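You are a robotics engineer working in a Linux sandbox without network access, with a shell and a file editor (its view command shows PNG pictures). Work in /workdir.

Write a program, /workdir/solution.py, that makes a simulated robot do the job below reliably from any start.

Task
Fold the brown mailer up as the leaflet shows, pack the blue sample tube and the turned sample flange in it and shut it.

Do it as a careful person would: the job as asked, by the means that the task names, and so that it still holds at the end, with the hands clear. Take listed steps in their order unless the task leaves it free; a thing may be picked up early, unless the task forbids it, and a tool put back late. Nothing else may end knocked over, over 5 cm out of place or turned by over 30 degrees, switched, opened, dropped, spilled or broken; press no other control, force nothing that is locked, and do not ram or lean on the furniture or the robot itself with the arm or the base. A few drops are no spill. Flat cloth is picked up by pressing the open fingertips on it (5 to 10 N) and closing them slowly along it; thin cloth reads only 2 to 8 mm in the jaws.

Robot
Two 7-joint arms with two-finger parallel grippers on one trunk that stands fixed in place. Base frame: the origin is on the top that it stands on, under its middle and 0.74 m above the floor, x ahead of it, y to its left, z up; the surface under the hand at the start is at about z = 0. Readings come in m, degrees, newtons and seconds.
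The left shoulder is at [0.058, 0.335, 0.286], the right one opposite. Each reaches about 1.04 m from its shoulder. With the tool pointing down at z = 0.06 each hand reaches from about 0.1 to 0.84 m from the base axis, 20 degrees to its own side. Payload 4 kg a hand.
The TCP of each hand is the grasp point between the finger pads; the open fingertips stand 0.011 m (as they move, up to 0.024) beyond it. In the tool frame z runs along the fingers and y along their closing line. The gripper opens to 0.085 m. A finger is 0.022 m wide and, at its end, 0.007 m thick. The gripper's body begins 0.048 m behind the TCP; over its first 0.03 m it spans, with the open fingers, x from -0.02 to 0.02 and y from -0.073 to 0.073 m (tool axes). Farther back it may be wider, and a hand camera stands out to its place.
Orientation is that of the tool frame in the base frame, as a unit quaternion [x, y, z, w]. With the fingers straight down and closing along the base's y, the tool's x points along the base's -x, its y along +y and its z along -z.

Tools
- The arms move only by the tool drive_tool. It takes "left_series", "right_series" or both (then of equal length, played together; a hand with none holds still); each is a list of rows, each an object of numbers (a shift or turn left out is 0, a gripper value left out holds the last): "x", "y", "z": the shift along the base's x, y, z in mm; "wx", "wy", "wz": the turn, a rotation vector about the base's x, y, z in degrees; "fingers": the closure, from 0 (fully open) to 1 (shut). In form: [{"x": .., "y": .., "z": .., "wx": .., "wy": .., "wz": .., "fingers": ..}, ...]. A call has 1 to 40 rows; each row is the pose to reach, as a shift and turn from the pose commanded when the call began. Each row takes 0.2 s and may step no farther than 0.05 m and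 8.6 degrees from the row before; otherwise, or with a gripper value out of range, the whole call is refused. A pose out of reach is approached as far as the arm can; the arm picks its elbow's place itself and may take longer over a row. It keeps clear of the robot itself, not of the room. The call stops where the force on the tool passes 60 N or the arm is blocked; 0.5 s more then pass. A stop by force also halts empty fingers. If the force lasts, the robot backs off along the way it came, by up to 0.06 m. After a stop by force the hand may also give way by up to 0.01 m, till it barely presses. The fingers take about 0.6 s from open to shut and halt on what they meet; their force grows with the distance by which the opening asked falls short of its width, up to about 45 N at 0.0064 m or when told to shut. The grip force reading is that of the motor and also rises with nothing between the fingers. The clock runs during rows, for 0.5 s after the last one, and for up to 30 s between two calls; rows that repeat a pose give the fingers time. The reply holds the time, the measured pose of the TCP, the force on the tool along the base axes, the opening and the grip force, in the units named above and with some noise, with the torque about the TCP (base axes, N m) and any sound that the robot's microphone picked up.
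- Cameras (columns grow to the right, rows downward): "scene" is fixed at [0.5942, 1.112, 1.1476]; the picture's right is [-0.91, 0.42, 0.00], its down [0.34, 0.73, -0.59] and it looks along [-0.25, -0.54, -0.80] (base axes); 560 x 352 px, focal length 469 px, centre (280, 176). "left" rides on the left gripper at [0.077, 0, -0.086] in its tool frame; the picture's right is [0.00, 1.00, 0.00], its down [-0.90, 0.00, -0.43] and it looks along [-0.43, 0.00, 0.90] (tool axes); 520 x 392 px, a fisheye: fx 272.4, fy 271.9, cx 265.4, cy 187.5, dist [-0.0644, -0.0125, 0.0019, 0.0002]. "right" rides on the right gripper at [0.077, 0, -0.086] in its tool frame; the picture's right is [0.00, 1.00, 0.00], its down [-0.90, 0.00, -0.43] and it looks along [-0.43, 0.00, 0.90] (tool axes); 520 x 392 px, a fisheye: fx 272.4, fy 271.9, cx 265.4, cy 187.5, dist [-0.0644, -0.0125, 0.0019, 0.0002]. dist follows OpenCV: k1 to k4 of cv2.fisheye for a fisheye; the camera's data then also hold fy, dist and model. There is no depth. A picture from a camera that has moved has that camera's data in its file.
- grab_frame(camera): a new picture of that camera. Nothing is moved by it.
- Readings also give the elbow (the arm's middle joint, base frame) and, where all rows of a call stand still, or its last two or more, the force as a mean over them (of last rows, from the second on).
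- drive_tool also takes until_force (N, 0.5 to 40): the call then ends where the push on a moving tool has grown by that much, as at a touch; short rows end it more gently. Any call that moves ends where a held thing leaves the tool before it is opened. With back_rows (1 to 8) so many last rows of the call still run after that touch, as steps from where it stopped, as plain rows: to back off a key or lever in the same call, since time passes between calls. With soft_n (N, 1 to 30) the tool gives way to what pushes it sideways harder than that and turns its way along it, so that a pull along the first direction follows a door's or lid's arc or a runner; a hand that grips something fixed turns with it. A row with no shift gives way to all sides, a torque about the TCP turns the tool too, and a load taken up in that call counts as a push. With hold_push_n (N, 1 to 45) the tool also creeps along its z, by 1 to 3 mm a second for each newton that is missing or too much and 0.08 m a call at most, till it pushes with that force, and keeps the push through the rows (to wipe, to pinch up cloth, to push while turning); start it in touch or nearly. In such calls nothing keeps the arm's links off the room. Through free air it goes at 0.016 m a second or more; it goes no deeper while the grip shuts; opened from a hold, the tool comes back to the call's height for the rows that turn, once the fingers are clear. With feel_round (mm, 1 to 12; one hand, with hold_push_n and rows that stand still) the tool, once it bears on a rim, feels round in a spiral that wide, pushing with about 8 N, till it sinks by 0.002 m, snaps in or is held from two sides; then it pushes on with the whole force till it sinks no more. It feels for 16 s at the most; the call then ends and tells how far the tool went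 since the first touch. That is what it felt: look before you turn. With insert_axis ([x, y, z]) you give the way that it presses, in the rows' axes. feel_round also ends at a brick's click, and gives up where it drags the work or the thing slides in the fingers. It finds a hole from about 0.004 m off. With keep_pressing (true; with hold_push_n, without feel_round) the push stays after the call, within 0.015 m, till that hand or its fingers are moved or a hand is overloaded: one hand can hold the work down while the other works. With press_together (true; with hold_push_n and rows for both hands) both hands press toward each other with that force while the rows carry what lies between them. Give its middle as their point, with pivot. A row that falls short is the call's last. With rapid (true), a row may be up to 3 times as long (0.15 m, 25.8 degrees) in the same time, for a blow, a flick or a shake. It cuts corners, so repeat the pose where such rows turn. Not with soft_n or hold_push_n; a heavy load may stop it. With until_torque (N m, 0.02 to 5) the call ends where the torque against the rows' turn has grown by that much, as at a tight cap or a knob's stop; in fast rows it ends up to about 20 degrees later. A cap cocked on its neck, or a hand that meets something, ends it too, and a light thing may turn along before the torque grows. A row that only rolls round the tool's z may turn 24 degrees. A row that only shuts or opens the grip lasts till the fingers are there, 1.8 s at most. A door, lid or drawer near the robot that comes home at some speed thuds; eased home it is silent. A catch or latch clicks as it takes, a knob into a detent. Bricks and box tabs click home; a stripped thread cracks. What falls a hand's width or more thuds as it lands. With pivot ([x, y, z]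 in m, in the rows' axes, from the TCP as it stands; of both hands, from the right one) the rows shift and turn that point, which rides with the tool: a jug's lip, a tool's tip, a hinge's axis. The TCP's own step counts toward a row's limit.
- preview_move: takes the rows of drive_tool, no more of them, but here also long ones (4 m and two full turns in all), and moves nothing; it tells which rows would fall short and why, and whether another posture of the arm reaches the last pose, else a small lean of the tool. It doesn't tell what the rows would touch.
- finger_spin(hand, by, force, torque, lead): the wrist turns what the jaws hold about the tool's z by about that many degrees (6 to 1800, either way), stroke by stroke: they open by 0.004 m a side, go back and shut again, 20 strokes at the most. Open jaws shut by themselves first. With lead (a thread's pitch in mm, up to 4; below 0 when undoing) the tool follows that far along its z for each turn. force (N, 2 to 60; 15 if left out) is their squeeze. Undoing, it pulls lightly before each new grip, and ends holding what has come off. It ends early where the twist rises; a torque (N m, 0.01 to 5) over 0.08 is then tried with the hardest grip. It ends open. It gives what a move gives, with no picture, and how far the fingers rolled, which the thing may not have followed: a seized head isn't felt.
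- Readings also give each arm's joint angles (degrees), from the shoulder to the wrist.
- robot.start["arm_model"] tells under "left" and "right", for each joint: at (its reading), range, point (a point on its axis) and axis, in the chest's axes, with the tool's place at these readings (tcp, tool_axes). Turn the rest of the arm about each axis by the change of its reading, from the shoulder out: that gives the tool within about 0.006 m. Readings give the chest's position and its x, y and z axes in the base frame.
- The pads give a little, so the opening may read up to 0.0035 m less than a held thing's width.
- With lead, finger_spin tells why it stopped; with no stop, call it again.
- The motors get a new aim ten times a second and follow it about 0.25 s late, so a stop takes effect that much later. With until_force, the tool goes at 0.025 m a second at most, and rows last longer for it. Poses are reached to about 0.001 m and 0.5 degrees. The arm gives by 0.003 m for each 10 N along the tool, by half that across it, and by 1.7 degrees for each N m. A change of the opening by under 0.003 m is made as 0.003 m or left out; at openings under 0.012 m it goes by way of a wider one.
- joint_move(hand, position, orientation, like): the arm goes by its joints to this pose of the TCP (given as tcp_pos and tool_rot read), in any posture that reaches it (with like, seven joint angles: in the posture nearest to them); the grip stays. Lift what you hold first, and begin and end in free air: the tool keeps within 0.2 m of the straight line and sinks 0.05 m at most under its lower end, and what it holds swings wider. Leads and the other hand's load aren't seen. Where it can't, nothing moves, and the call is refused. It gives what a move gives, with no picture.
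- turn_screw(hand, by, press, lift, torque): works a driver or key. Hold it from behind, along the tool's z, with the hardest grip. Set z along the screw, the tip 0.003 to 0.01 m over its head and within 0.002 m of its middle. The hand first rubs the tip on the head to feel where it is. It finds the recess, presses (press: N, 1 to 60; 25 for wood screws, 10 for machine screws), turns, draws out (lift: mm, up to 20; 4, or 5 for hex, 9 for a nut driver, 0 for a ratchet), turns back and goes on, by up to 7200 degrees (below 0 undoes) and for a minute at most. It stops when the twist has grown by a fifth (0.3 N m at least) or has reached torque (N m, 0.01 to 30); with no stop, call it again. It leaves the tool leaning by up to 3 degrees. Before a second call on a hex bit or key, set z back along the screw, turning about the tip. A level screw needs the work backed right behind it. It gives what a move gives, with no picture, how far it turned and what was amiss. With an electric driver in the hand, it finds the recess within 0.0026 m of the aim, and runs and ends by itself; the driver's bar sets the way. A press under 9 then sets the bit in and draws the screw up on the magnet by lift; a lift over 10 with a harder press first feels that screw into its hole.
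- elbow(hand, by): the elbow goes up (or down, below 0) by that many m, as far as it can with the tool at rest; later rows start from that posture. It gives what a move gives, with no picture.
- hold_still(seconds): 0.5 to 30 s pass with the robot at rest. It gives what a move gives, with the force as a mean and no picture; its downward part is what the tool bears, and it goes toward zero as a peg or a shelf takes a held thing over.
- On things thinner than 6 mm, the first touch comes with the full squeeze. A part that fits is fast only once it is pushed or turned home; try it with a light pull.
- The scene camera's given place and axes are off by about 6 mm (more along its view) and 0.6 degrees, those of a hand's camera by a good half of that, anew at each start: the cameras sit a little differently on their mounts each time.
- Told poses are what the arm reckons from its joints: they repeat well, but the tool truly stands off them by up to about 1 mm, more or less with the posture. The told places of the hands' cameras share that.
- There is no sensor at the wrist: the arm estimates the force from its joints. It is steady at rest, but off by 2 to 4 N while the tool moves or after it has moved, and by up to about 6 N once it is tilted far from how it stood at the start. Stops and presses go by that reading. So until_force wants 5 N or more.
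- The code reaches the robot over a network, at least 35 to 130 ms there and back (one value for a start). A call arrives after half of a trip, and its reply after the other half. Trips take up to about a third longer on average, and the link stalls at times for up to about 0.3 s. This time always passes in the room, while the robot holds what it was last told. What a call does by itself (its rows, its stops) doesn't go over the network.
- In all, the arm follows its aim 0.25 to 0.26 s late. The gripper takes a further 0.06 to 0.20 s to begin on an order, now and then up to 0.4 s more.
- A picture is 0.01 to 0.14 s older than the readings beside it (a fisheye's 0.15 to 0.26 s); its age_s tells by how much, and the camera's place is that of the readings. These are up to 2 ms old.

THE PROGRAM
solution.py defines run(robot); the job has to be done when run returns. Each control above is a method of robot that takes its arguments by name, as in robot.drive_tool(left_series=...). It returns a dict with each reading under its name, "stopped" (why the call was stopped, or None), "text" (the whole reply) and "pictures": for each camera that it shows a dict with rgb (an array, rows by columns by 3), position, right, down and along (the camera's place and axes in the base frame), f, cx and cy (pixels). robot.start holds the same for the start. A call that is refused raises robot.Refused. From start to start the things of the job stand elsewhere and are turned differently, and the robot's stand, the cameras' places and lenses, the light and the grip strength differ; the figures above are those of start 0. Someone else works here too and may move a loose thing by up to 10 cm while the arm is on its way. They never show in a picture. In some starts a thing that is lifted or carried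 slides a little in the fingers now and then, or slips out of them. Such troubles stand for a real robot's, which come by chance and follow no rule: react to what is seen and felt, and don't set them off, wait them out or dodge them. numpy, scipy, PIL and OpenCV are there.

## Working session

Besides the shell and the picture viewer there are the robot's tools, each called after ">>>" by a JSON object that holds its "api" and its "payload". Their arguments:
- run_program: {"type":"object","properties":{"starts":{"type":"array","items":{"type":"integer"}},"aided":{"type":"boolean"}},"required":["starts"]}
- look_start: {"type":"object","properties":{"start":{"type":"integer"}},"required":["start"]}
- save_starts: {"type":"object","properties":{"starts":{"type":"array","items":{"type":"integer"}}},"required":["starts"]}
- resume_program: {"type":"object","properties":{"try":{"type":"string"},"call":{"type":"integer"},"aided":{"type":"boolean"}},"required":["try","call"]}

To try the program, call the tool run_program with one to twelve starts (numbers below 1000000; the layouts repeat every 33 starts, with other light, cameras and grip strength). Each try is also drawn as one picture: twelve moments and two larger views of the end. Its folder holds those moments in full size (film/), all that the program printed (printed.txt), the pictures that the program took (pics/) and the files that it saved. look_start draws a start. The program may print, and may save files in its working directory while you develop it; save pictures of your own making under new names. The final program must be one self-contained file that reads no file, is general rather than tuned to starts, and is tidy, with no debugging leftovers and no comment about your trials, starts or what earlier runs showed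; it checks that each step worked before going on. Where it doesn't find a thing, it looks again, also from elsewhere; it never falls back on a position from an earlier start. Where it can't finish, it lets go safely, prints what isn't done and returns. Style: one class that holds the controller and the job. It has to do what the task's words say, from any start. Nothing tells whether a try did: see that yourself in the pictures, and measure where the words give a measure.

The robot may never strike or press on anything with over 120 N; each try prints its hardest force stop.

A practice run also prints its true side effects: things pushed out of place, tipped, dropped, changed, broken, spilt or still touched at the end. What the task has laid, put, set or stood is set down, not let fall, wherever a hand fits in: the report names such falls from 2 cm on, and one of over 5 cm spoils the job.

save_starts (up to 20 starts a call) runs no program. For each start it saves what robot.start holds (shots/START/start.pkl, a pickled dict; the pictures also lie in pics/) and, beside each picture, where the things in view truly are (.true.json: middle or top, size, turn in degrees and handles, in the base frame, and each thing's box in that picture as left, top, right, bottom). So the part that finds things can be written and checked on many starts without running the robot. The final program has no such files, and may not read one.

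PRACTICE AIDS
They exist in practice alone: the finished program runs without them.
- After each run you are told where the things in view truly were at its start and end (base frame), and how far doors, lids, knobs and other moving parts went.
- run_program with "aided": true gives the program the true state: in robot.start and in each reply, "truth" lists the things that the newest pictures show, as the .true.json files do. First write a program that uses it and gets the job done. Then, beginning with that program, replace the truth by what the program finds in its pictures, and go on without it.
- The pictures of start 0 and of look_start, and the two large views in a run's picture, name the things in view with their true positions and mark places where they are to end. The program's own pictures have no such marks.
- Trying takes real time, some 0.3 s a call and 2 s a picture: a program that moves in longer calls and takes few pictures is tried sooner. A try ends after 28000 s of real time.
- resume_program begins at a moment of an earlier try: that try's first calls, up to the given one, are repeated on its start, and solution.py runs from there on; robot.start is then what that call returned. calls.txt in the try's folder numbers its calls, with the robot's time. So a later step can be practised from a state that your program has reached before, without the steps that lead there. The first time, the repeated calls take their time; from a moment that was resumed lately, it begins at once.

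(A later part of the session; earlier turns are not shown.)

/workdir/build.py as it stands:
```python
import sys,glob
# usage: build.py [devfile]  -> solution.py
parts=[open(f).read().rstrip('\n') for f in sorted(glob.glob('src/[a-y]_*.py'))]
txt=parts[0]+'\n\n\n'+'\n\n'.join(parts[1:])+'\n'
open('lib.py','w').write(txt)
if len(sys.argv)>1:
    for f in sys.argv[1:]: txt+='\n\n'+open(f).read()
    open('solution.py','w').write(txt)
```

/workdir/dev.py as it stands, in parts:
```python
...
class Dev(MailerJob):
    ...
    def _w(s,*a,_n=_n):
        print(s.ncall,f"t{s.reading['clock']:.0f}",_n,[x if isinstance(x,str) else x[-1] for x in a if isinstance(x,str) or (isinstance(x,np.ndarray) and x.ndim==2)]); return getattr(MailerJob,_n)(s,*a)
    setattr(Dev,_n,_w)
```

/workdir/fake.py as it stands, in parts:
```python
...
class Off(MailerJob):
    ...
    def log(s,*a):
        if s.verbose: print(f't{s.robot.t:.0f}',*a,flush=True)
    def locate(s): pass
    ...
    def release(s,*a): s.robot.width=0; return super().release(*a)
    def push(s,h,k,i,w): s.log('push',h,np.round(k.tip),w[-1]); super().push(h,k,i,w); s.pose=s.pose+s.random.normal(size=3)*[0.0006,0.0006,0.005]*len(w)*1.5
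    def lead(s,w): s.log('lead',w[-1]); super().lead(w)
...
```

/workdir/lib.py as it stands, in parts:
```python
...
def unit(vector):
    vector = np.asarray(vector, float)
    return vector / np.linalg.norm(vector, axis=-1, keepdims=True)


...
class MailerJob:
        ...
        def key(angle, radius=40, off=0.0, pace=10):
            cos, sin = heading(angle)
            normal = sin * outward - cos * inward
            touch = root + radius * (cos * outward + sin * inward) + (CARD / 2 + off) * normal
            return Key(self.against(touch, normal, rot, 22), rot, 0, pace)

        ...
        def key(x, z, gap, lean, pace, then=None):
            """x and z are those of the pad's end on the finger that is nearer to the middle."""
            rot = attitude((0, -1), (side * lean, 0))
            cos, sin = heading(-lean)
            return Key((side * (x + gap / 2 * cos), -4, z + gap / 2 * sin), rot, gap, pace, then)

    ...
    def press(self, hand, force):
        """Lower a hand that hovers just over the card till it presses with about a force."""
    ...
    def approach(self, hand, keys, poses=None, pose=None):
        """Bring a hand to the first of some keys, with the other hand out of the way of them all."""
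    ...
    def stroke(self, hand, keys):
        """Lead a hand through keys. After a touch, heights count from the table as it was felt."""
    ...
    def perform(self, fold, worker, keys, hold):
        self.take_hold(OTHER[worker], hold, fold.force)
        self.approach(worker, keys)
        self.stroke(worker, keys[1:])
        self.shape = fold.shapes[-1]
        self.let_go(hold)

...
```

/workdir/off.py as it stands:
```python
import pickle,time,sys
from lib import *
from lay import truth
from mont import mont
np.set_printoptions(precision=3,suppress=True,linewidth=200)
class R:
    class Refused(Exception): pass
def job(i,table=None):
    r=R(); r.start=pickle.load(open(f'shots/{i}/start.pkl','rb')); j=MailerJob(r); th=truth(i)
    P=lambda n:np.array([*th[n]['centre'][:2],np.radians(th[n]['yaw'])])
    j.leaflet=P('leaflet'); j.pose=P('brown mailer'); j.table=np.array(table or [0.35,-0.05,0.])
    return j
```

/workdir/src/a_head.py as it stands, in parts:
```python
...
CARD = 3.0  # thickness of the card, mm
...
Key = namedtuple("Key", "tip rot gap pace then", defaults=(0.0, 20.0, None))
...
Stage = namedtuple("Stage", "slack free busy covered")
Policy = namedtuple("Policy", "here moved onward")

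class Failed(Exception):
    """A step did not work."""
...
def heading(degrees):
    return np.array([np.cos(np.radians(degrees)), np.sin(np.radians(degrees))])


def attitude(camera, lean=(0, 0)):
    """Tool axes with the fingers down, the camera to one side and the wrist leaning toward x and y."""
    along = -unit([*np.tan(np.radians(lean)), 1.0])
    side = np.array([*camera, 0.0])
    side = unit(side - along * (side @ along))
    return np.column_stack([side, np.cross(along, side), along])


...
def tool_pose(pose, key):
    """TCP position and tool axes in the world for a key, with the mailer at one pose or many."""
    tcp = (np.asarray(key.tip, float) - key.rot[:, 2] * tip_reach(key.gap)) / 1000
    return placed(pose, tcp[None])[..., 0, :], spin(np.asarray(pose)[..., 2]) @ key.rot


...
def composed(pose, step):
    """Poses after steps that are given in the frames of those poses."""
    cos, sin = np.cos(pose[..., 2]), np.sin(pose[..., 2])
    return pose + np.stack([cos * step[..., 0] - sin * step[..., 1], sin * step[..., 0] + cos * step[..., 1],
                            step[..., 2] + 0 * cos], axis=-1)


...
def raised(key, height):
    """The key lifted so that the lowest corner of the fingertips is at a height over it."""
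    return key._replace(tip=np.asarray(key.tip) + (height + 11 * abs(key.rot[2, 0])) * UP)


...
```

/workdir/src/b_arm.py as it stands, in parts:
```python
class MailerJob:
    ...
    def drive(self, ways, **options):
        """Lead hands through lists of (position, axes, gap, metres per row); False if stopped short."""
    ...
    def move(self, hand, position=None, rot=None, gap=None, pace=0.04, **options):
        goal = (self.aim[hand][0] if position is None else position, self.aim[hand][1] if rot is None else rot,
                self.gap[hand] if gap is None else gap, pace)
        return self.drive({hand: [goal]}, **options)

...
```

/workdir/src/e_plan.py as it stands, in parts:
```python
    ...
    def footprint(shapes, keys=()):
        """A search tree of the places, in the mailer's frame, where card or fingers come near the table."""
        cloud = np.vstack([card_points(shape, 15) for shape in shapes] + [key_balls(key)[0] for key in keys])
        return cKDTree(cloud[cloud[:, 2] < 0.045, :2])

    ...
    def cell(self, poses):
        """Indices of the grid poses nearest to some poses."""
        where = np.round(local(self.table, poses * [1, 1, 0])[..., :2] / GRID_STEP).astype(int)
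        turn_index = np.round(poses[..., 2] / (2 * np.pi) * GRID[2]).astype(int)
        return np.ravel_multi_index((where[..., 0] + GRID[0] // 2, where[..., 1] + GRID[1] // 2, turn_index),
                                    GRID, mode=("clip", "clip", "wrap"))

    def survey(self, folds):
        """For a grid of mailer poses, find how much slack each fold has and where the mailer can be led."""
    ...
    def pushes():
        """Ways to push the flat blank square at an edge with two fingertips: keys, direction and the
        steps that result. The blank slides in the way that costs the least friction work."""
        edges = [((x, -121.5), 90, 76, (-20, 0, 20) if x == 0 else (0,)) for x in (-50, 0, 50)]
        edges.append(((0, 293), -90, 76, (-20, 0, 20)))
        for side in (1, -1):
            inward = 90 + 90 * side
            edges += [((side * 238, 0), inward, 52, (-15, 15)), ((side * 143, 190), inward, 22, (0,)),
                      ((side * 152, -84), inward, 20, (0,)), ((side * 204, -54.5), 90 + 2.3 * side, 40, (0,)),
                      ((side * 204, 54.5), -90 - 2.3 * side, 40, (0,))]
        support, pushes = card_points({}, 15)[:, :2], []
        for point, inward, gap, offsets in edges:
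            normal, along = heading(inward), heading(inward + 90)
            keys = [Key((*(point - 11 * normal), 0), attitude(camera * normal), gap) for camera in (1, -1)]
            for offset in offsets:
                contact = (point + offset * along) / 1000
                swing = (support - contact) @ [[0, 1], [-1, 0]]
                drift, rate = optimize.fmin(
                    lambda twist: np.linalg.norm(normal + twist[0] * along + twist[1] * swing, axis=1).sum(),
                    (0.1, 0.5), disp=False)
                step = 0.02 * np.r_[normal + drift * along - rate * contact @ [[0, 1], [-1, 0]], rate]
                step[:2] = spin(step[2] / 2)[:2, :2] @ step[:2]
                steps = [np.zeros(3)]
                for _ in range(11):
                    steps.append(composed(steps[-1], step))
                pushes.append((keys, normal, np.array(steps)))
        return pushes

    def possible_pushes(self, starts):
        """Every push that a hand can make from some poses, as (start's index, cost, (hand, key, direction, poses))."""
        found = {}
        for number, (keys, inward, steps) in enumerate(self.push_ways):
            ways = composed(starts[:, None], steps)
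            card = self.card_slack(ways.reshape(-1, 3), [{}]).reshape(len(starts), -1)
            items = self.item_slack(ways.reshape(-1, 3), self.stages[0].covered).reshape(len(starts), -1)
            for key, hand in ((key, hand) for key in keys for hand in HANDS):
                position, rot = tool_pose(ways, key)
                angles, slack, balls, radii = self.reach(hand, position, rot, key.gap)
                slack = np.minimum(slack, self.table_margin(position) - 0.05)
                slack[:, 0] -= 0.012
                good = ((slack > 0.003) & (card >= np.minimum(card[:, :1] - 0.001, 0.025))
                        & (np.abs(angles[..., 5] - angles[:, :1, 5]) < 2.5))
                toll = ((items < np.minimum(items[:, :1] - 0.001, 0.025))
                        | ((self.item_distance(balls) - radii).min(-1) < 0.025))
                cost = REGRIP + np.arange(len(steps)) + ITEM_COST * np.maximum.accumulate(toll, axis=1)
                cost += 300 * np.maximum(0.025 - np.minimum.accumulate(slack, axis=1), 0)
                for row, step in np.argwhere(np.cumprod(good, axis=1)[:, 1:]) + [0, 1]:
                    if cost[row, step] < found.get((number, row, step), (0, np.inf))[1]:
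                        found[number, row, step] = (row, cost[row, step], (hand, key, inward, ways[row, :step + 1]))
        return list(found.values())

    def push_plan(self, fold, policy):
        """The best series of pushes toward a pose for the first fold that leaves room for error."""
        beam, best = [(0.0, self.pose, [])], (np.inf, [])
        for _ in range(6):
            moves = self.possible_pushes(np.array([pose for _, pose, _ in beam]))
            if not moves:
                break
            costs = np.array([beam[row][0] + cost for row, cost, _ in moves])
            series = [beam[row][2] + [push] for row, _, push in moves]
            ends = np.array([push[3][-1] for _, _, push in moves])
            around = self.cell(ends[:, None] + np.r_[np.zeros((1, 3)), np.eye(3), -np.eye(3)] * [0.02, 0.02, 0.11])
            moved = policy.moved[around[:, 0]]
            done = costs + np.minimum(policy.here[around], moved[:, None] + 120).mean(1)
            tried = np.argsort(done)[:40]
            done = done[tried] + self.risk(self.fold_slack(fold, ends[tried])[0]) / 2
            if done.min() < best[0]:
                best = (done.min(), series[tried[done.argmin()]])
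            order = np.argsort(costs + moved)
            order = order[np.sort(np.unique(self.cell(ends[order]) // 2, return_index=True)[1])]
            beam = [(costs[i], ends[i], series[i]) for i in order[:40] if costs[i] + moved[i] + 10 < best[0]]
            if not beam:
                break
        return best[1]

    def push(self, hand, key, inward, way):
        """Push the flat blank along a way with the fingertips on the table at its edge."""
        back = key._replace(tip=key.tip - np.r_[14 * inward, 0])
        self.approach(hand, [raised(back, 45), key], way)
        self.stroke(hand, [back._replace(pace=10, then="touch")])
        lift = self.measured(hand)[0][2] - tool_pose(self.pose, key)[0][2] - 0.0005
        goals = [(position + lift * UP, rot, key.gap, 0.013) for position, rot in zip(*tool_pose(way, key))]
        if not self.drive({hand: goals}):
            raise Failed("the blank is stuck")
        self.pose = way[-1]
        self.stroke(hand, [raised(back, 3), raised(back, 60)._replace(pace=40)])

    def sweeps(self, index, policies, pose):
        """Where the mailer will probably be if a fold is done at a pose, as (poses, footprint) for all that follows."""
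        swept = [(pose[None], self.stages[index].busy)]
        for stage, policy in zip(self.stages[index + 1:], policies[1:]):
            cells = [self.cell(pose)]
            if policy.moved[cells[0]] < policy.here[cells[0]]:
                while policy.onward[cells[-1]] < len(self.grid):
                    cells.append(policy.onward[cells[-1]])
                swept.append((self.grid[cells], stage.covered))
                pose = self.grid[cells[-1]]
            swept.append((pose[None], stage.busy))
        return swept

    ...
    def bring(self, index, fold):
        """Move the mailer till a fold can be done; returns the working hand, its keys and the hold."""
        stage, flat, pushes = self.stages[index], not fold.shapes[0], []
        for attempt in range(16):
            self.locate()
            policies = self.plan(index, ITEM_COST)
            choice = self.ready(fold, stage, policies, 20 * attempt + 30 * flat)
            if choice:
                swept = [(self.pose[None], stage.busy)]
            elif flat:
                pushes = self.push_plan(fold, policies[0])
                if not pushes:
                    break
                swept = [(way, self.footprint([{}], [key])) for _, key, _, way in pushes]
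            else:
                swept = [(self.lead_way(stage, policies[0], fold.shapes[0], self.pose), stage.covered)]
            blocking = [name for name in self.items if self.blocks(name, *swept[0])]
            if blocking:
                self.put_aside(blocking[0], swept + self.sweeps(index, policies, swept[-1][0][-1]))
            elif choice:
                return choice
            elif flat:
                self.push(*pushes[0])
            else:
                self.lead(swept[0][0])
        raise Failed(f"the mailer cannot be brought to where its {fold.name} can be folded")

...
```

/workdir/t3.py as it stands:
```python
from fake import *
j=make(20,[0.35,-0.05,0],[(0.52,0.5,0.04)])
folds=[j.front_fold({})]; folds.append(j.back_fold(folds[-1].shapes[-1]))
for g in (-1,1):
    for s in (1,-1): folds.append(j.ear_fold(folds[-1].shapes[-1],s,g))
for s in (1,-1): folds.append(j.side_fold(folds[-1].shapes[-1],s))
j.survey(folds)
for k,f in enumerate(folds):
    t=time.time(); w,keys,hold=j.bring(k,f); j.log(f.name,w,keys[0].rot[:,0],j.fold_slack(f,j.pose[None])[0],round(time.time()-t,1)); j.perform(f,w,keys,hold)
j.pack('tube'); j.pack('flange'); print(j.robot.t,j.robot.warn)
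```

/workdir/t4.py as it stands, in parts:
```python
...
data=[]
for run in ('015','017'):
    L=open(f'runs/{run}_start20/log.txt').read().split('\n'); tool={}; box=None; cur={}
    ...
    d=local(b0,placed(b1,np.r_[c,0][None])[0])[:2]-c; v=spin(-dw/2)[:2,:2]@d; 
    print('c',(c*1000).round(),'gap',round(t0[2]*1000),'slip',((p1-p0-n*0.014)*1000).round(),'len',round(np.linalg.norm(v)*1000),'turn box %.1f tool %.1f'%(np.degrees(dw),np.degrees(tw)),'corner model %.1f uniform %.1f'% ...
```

>>> {"api": "run_program", "payload": {"starts": [20], "aided": true}}

```text
start 20: the program crashed; ended at 85 s after 24 calls; force stops 0; side effects: none; picture: runs/018_start20/film.png
truly, at the start (base frame, m): brown mailer middle [0.242, -0.069, 0.002], turned -166.0 degrees; blue sample tube middle [0.227, 0.211, 0.01], turned -104.0 degrees; brown mailer inside top [0.243, -0.073, 0.003], turned -166.0 degrees; turned sample flange middle [0.01, -0.205, 0.009], turned 124.0 degrees; brown mailer left front ear middle [0.342, 0.048, 0.002], turned to -0.0 degrees (shut 90.0, open 0.0); leaflet middle [0.579, -0.062, 0.133], turned -87.0 degrees; brown mailer left inner wall middle [0.439, -0.019, 0.002], turned to 0.0 degrees (shut 90.0, open 0.0); brown mailer left wall top middle [0.406, -0.027, 0.002], turned to 0.0 degrees (shut 90.0, open 0.0); brown mailer left outer wall middle [0.372, -0.036, 0.002], turned to -0.0 degrees (shut 90.0, open 0.0); brown mailer left lid wing middle [0.398, -0.215, 0.002], turned to 0.0 degrees (shut 90.0, open 0.0); brown mailer lid middle [0.286, -0.243, 0.002], turned to -0.0 degrees (shut 90.0, open 0.0); brown mailer tuck flap middle [0.307, -0.326, 0.002], turned to -0.0 degrees (shut 90.0, open 0.0);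 brown mailer front wall middle [0.219, 0.018, 0.002], turned to 0.0 degrees (shut 90.0, open 0.0); brown mailer left back ear middle [0.386, -0.125, 0.002], turned to 0.0 degrees (shut 90.0, open 0.0); brown mailer back wall middle [0.264, -0.157, 0.002], turned to -0.0 degrees (shut 90.0, open 0.0); brown mailer right lid wing middle [0.174, -0.272, 0.002], turned to 0.0 degrees (shut 90.0, open 0.0)
truly, at the end (base frame, m): brown mailer middle [0.176, -0.141, 0.002], turned 144.0 degrees; blue sample tube middle [0.227, 0.211, 0.01], turned -104.0 degrees; brown mailer inside top [0.174, -0.144, 0.003], turned 144.0 degrees; turned sample flange middle [0.051, -0.65, 0.009], turned 79.0 degrees; brown mailer left inner wall middle [0.341, -0.261, 0.002], turned to 0.0 degrees (shut 90.0, open 0.0); brown mailer left wall top middle [0.313, -0.241, 0.002], turned to -0.0 degrees (shut 90.0, open 0.0); brown mailer left front ear middle [0.331, -0.143, 0.002], turned to 0.0 degrees (shut 90.0, open 0.0); brown mailer left outer wall middle [0.285, -0.221, 0.002], turned to 0.0 degrees (shut 90.0, open 0.0); brown mailer left back ear middle [0.225, -0.287, 0.002], turned to 0.0 degrees (shut 90.0, open 0.0); leaflet middle [0.579, -0.062, 0.133], turned -87.0 degrees; brown mailer front wall middle [0.229, -0.068, 0.002], turned to 0.0 degrees (shut 90.0, open 0.0); brown mailer left lid wing middle [0.163, -0.354, 0.002], turned to 0.0 degrees (shut 90.0, open 0.0); brown mailer back wall middle [0.122, -0.214, 0.002], turned to -0.0 degrees (shut 90.0, open 0.0); brown mailer tuck flap middle [0.019, -0.354, 0.002], turned to 0.0 degrees (shut 90.0, open 0.0); brown mailer lid middle [0.07, -0.285, 0.002], turned to 0.0 degrees (shut 90.0, open 0.0); brown mailer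 right front ear middle [0.127, 0.006, 0.002], turned to 0.0 degrees (shut 90.0, open 0.0)
truly, parts that move: brown mailer left front ear turns from 90 (shut) to 0 (open) degrees: -0 at the start, -0 to -0 on the way, 0 at the end; brown mailer left inner wall turns from 90 (shut) to 0 (open) degrees: 0 at the start, 0 to 0 on the way, 0 at the end; brown mailer left wall top turns from 90 (shut) to 0 (open) degrees: 0 at the start, 0 to 0 on the way, -0 at the end; brown mailer left outer wall turns from 90 (shut) to 0 (open) degrees: -0 at the start, -0 to -0 on the way, 0 at the end; brown mailer left lid wing turns from 90 (shut) to 0 (open) degrees: 0 at the start, 0 to 0 on the way, 0 at the end; brown mailer lid turns from 90 (shut) to 0 (open) degrees: -0 at the start, -0 to -0 on the way, 0 at the end; brown mailer tuck flap turns from 90 (shut) to 0 (open) degrees: -0 at the start, -0 to -0 on the way, 0 at the end; brown mailer front wall turns from 90 (shut) to 0 (open) degrees: 0 at the start, 0 to 0 on the way, 0 at the end
3 locate: off [0. 0.] 0.0 [0.242 -0.069 0.002 -166.0 t0] 
3 t8 push ['left', array([ 0.206, -0.071, -3.234])]
8 locate: off [-8.  8.] 1.3 [0.198 -0.063 0.002 176.0 t0] 
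8 t37 put_aside ['flange']
20 locate: off [-2.  0.] 0.0 [0.196 -0.063 0.002 176.0 t0] 
20 t70 push ['left', array([ 0.197, -0.147,  2.465])]
24 locate: off [-21.   6.] 2.7 [0.176 -0.141 0.002 144.0 t0] 
Traceback (most recent call last):
  File "solution.py", line 1281, in run
    w,keys,hold=j.bring(k,folds[k]); print(j.ncall,folds[k].name,w,keys[0].tip,hold.tip,hold.rot[:,0],hold.rot[:,2])
                ~~~~~~~^^^^^^^^^^^^
  File "solution.py", line 1075, in bring
    raise Failed(f"the mailer cannot be brought to where its {fold.name} can be folded")
<run_path>.Failed: the mailer cannot be brought to where its front wall can be folded
```

```bash
cd /workdir; python - <<'EOF'
s=open('t4.py').read()
s=s.replace("('015','017')","('015','017','018')")
s=s[:s.index("    print('c'")]+'''    if np.linalg.norm(v)<0.06: continue
    nn=unit(n); al=np.array([-nn[1],nn[0]]); 
    def force(P,W):
        r=P-c; vel=v+dw*np.c_[-r[:,1],r[:,0]]; f=(unit(vel)*W[:,None]); F=f.sum(0); M=(r[:,0]*f[:,1]-r[:,1]*f[:,0]).sum()
        return np.degrees(np.arctan2(F@al,F@nn)), -M/(F@nn)*1000
    print('c',(c*1000).round(),'slip %.0f'%((p1-p0)@al*1000),'len',round(np.linalg.norm(v)*1000),'turn box %.1f tool %.1f'%(np.degrees(dw),np.degrees(tw)),'force angle, cop: %.0f %.0f | %.0f %.0f'%(*force(P,W),*force(U,np.ones(len(U)))))
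'''
open('t4.py','w').write(s)
EOF
python t4.py; grep -A2 -E "^(22|23) " runs/018_start20/log.txt | cut -c1-200
```

```text
centroid [-0.    0.06]
c [ -50. -122.] slip -14 len 122 turn box -6.0 tool -1.5 force angle, cop: -13 4 | -13 2
c [ -50. -121.] slip -12 len 146 turn box -7.0 tool -1.9 force angle, cop: -14 7 | -14 5
c [ -50. -122.] slip 29 len 128 turn box -21.0 tool -22.9 force angle, cop: 1 15 | 2 5
c [-204.  -54.] slip 18 len 91 turn box -15.0 tool -17.0 force angle, cop: -14 42 | -9 4
c [-144.  191.] slip 43 len 189 turn box -32.0 tool -40.4 force angle, cop: -4 21 | -5 -15
c [-204.  -55.] slip 35 len 175 turn box -29.0 tool -34.9 force angle, cop: -17 54 | -13 13
c [-204.   54.] slip -9 len 170 turn box 31.0 tool 31.5 force angle, cop: -13 -66 | -4 -38
c [-204.   54.] slip -8 len 146 turn box 26.0 tool 27.0 force angle, cop: -10 -43 | -4 -22
c [-205.  -54.] slip 24 len 136 turn box -22.0 tool -25.8 force angle, cop: -12 30 | -8 -5
c [-143.  190.] slip 11 len 109 turn box -18.0 tool -19.4 force angle, cop: -6 10 | -8 -19
c [-204.  -54.] slip 23 len 197 turn box -32.0 tool -34.3 force angle, cop: -17 39 | -15 4
22 drive_tool t78.5 [('left_series', 5)] stop=None
    left [0.4066, 0.0019, 0.0225] [-0.666, 0.746, 0.0, 0.0] q[42.2, 44.3, -1.8, 100.0, 2.2, 35.7, 51.3] F[-1.7, 1.6, 4.6] op0.0405 ff0.1
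    [0.196 -0.063 0.002 176.0 t0] 
23 drive_tool t83.5 [('left_series', 22)] stop=None
    left [0.3975, -0.2237, 0.0226] [-0.416, 0.909, 0.0, 0.0] q[55.0, 62.7, -8.8, 56.1, 8.9, 61.8, 67.5] F[0.4, 4.1, 3.8] op0.0405 ff0.1
    [0.176 -0.141 0.002 144.0 t0] 
```

```bash
cd /workdir; python - <<'EOF'
s=open('src/a_head.py').read()
s=s.replace('''Policy = ''','''# A move of the flat blank: a hand, its key and the direction in which it pushes an edge (None if it
# rubs on top); the poses of the blank on the way, and those with which the key goes.
Push = namedtuple("Push", "hand key inward way track")
Policy = ''')
open('src/a_head.py','w').write(s)
s=open('src/e_plan.py').read()
s=s.replace('''        """Ways to push the flat blank square at an edge with two fingertips: keys, direction and the
        steps that result. The blank slides in the way that costs the least friction work."""''','''        """Ways to move the flat blank, as (keys, direction, steps of the blank, steps of the hand).

        Pushed square at an edge, it slides in the way that costs the least friction work. Rubbed on
        top, it follows the fingertips half way, since they grip it no better than the table does.
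        """''')
s=s.replace('''                pushes.append((keys, normal, np.array(steps)))
''','''                pushes.append((keys, normal, np.array(steps), np.array(steps)))
        for direction in range(0, 360, 45):
            steps = np.outer(0.018 * np.arange(6), [*heading(direction), 0])
            keys = [Key((*(-45 * heading(direction)), CARD), attitude(heading(camera), lean * heading(camera)))
                    for lean in (0, 20) for camera in range(0, 360, 90)]
            pushes.append((keys, None, steps, 2 * steps))
''')
s=s.replace("as (start's index, cost, (hand, key, direction, poses)).","as (start's index, cost, push).")
s=s.replace('''        for number, (keys, inward, steps) in enumerate(self.push_ways):
            ways = composed(starts[:, None], steps)''','''        for number, (keys, inward, steps, hand_steps) in enumerate(self.push_ways):
            ways, tracks = composed(starts[:, None], steps), composed(starts[:, None], hand_steps)''')
s=s.replace("position, rot = tool_pose(ways, key)\n                angles","position, rot = tool_pose(tracks, key)\n                angles")
s=s.replace("found[number, row, step] = (row, cost[row, step], (hand, key, inward, ways[row, :step + 1]))","found[number, row, step] = (row, cost[row, step], Push(\n                            hand, key, inward, ways[row, :step + 1], tracks[row, :step + 1]))")
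s=s.replace('''            ends = np.array([push[3][-1] for _, _, push in moves])
            around = self.cell(ends[:, None] + np.r_[np.zeros((1, 3)), np.eye(3), -np.eye(3)] * [0.02, 0.02, 0.11])''','''            ends = np.array([push.way[-1] for _, _, push in moves])
            error = np.array([0.014 + 0.0012 * len(push.way) for _, _, push in moves])[:, None, None]
            around = self.cell(ends[:, None] + np.r_[np.zeros((1, 3)), np.eye(3), -np.eye(3)] * error * [1, 1, 4])''')
a=s.index("    def push(self"); b=s.index("    def sweeps")
s=s[:a]+'''    def push(self, hand, key, inward, way, track):
        """Move the flat blank along a way, with the fingertips on the table at its edge or on top of it."""
        start = key if inward is None else key._replace(tip=key.tip - np.r_[14 * inward, 0])
        self.approach(hand, [raised(start, 50), key], track)
        if inward is None:
            self.move(hand, tool_pose(self.pose, raised(key, 8))[0])
            self.press(hand, 14)
        else:
            self.stroke(hand, [start._replace(pace=10, then="touch")])
        height = self.aim[hand][0][2] + 0.0005 * (inward is not None)
        goals = [(np.r_[position[:2], height], rot, key.gap, 0.02) for position, rot in zip(*tool_pose(track, key))]
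        if not self.drive({hand: goals}):
            raise Failed("the blank is stuck")
        self.pose = track[-1]
        self.stroke(hand, [raised(start, 3), raised(start, 60)._replace(pace=40)])
        self.pose = way[-1]

'''+s[b:]
s=s.replace("swept = [(way, self.footprint([{}], [key])) for _, key, _, way in pushes]","swept = [(push.way, self.footprint([{}], [push.key])) for push in pushes]")
open('src/e_plan.py','w').write(s)
s=open('fake.py').read()
s=s.replace("def push(s,h,k,i,w): s.log('push',h,np.round(k.tip),w[-1]); super().push(h,k,i,w); s.pose=s.pose+s.random.normal(size=3)*[0.0006,0.0006,0.005]*len(w)*1.5","def push(s,h,k,i,w,t): s.log('push' if i is not None else 'rub',h,np.round(k.tip),w[-1]); super().push(h,k,i,w,t); s.pose=s.pose+s.random.normal(size=3)*[0.001,0.001,0.003]*len(w)*1.2")
open('fake.py','w').write(s)
s=open('dev.py').read()
s=s.replace("x if isinstance(x,str) else x[-1] for x in a if isinstance(x,str) or","x if isinstance(x,str) or x is None else x[-1] for x in a if isinstance(x,str) or x is None or")
open('dev.py','w').write(s)
EOF
cat > x.py <<'EOF'
def run(robot):
    j=Dev(robot); j.setup(); j.trace=True; j.items['flange']=np.array([0.051,-0.65,0]); j.items['tube']=np.array([0.227,0.211,np.radians(-104)])
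    folds=j.folds(); j.survey(folds)
    for k in (0,1):
        w,keys,hold=j.bring(k,folds[k]); print(j.ncall,folds[k].name,w,keys[0].tip,hold.tip,hold.rot[:,0],hold.rot[:,2])
        j.perform(folds[k],w,keys,hold); j.locate()
EOF
python build.py dev.py x.py; time python t3.py
```

```text
t12 set flange right [-0.643 -0.    -0.766] [ 0.08 -0.62  0.  ]
t21 rub left [-32. -32.   3.] [ 0.205 -0.131 -2.897]
t30 push left [-204.  -65.    0.] [ 0.215 -0.146 -3.007]
t39 push left [  -0. -132.    0.] [ 0.223 -0.225 -2.881]
t46 front wall left [1. 0. 0.] [0.01] 10.5
t74 lead [ 0.35  -0.32  -3.491]
t87 back wall right [0. 1. 0.] [0.03] 0.5
t124 lead [ 0.35  -0.32  -4.538]
t153 front ear+ left [ 0.99   0.    -0.139] [0.03] 0.8
t180 front ear- right [-0.99   0.    -0.139] [0.025] 0.2
t203 back ear+ left [ 0.97   0.084 -0.229] [0.022] 0.2
t240 back ear- right [-0.97   0.084 -0.229] [0.027] 0.1
t264 side wall+ left [ 0. -1.  0.] [0.017] 0.1
t302 side wall- right [ 0. -1.  0.] [0.017] 0.0
t350 set tube right [-0.208 -0.    -0.978] [ 0.355 -0.348 -5.149]
t369 set flange right [-0.208 -0.    -0.978] [ 0.325 -0.302 -1.396]
378.39999999999975 []
real	0m27.842s
user	0m27.311s
sys	0m0.679s
```

>>> {"api": "resume_program", "payload": {"try": "018_start20", "call": 24, "aided": true}}

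```text
start 20: the program crashed; ended at 408 s after 164 calls; force stops 0; side effects: none; picture: runs/019_start20/film.png
truly, at the start (base frame, m): brown mailer middle [0.242, -0.069, 0.002], turned -166.0 degrees; blue sample tube middle [0.227, 0.211, 0.01], turned -104.0 degrees; brown mailer inside top [0.243, -0.073, 0.003], turned -166.0 degrees; turned sample flange middle [0.01, -0.205, 0.009], turned 124.0 degrees; brown mailer left front ear middle [0.342, 0.048, 0.002], turned to -0.0 degrees (shut 90.0, open 0.0); leaflet middle [0.579, -0.062, 0.133], turned -87.0 degrees; brown mailer left inner wall middle [0.439, -0.019, 0.002], turned to 0.0 degrees (shut 90.0, open 0.0); brown mailer left wall top middle [0.406, -0.027, 0.002], turned to 0.0 degrees (shut 90.0, open 0.0); brown mailer left outer wall middle [0.372, -0.036, 0.002], turned to -0.0 degrees (shut 90.0, open 0.0); brown mailer left lid wing middle [0.398, -0.215, 0.002], turned to 0.0 degrees (shut 90.0, open 0.0); brown mailer lid middle [0.286, -0.243, 0.002], turned to -0.0 degrees (shut 90.0, open 0.0); brown mailer tuck flap middle [0.307, -0.326, 0.002], turned to -0.0 degrees (shut 90.0, open 0.0); brown mailer front wall middle [0.219, 0.018, 0.002], turned to 0.0 degrees (shut 90.0, open 0.0); brown mailer left back ear middle [0.386, -0.125, 0.002], turned to 0.0 degrees (shut 90.0, open 0.0); brown mailer back wall middle [0.264, -0.157, 0.002], turned to -0.0 degrees (shut 90.0, open 0.0); brown mailer right lid wing middle [0.174, -0.272, 0.002], turned to 0.0 degrees (shut 90.0, open 0.0)
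truly, at the end (base frame, m): brown mailer middle [0.241, -0.049, 0.002], turned 146.0 degrees; blue sample tube middle [0.227, 0.211, 0.01], turned -104.0 degrees; brown mailer inside top [0.239, -0.052, 0.003], turned 146.0 degrees; turned sample flange middle [0.051, -0.65, 0.009], turned 79.0 degrees; brown mailer left back ear middle [0.294, -0.194, 0.002], turned to 0.7 degrees (shut 90.0, open 0.0); brown mailer left lid wing middle [0.234, -0.263, 0.002], turned to 0.3 degrees (shut 90.0, open 0.0); brown mailer left inner wall middle [0.409, -0.164, 0.002], turned to -0.0 degrees (shut 90.0, open 0.0); brown mailer left wall top middle [0.381, -0.145, 0.002], turned to -0.1 degrees (shut 90.0, open 0.0); brown mailer left outer wall middle [0.352, -0.125, 0.002], turned to 0.4 degrees (shut 90.0, open 0.0); brown mailer back wall middle [0.19, -0.123, 0.002], turned to 0.0 degrees (shut 90.0, open 0.0); brown mailer lid middle [0.139, -0.197, 0.002], turned to 0.0 degrees (shut 90.0, open 0.0); brown mailer left front ear middle [0.395, -0.047, 0.002], turned to 0.4 degrees (shut 90.0, open 0.0); brown mailer tuck flap middle [0.091, -0.267, 0.002], turned to 0.0 degrees (shut 90.0, open 0.0); brown mailer front wall middle [0.292, 0.026, 0.002], turned to 1.1 degrees (shut 90.0, open 0.0); leaflet middle [0.579, -0.062, 0.133], turned -87.0 degrees; brown mailer right lid wing middle [0.044, -0.132, 0.002], turned to 0.3 degrees (shut 90.0, open 0.0)
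truly, parts that move: brown mailer left front ear turns from 90 (shut) to 0 (open) degrees: -0 at the start, -0 to 0.4 on the way, 0.4 at the end; brown mailer left inner wall turns from 90 (shut) to 0 (open) degrees: 0 at the start, 0 to 0 on the way, -0 at the end; brown mailer left wall top turns from 90 (shut) to 0 (open) degrees: 0 at the start, -0.1 to 0 on the way, -0.1 at the end; brown mailer left outer wall turns from 90 (shut) to 0 (open) degrees: -0 at the start, -0 to 0.7 on the way, 0.4 at the end; brown mailer left lid wing turns from 90 (shut) to 0 (open) degrees: 0 at the start, 0 to 0.3 on the way, 0.3 at the end; brown mailer lid turns from 90 (shut) to 0 (open) degrees: -0 at the start, -0 to -0 on the way, 0 at the end; brown mailer tuck flap turns from 90 (shut) to 0 (open) degrees: -0 at the start, -0 to -0 on the way, 0 at the end; brown mailer front wall turns from 90 (shut) to 0 (open) degrees: 0 at the start, 0 to 16.9 on the way, 1.1 at the end
 -0.049 0.002 146.0 t0] 
31 locate: off [0. 0.] 0.0 [0.241 -0.049 0.002 146.0 t0] 
31 t153 lead [array([ 0.35 , -0.32 ,  2.793])]
41 locate: off [-109.  271.] -14.0 [0.241 -0.049 0.002 146.0 t0] 
41 t178 lead [array([ 0.35 , -0.32 ,  2.793])]
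50 locate: off [-109.  271.] -14.0 [0.241 -0.049 0.002 146.0 t0] 
50 t193 lead [array([ 0.35 , -0.32 ,  2.793])]
58 locate: off [-109.  271.] -14.0 [0.241 -0.049 0.002 146.0 t0] 
58 t208 lead [array([ 0.35 , -0.32 ,  2.793])]
67 locate: off [-109.  271.] -14.0 [0.241 -0.049 0.002 146.0 t0] 
67 t225 lead [array([ 0.35 , -0.32 ,  2.793])]
75 locate: off [-109.  271.] -14.0 [0.241 -0.049 0.002 146.0 t0] 
75 t240 lead [array([ 0.35 , -0.32 ,  2.793])]
82 locate: off [-109.  271.] -14.0 [0.241 -0.049 0.002 146.0 t0] 
82 t255 lead [array([ 0.35 , -0.32 ,  2.793])]
91 locate: off [-109.  271.] -14.0 [0.241 -0.049 0.002 146.0 t0] 
91 t270 lead [array([ 0.35 , -0.32 ,  2.793])]
99 locate: off [-109.  271.] -14.0 [0.241 -0.049 0.002 146.0 t0] 
99 t286 lead [array([ 0.35 , -0.32 ,  2.793])]
108 locate: off [-109.  271.] -14.0 [0.241 -0.049 0.002 146.0 t0] 
108 t303 lead [array([ 0.35 , -0.32 ,  2.793])]
116 locate: off [-109.  271.] -14.0 [0.241 -0.049 0.002 146.0 t0] 
116 t319 lead [array([ 0.35 , -0.32 ,  2.793])]
123 locate: off [-109.  271.] -14.0 [0.241 -0.049 0.002 146.0 t0] 
123 t333 lead [array([ 0.35 , -0.32 ,  2.793])]
132 locate: off [-109.  271.] -14.0 [0.241 -0.049 0.002 146.0 t0] 
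132 t348 lead [array([ 0.35 , -0.32 ,  2.793])]
141 locate: off [-109.  271.] -14.0 [0.241 -0.049 0.002 146.0 t0] 
141 t364 lead [array([ 0.35 , -0.32 ,  2.793])]
149 locate: off [-109.  271.] -14.0 [0.241 -0.049 0.002 146.0 t0] 
149 t378 lead [array([ 0.35 , -0.32 ,  2.793])]
157 locate: off [-109.  271.] -14.0 [0.241 -0.049 0.002 146.0 t0] 
157 t394 lead [array([ 0.35 , -0.32 ,  2.793])]
Traceback (most recent call last):
  File "solution.py", line 1298, in run
    w,keys,hold=j.bring(k,folds[k]); print(j.ncall,folds[k].name,w,keys[0].tip,hold.tip,hold.rot[:,0],hold.rot[:,2])
                ~~~~~~~^^^^^^^^^^^^
  File "solution.py", line 1093, in bring
    raise Failed(f"the mailer cannot be brought to where its {fold.name} can be folded")
<run_path>.Failed: the mailer cannot be brought to where its back wall can be folded
```

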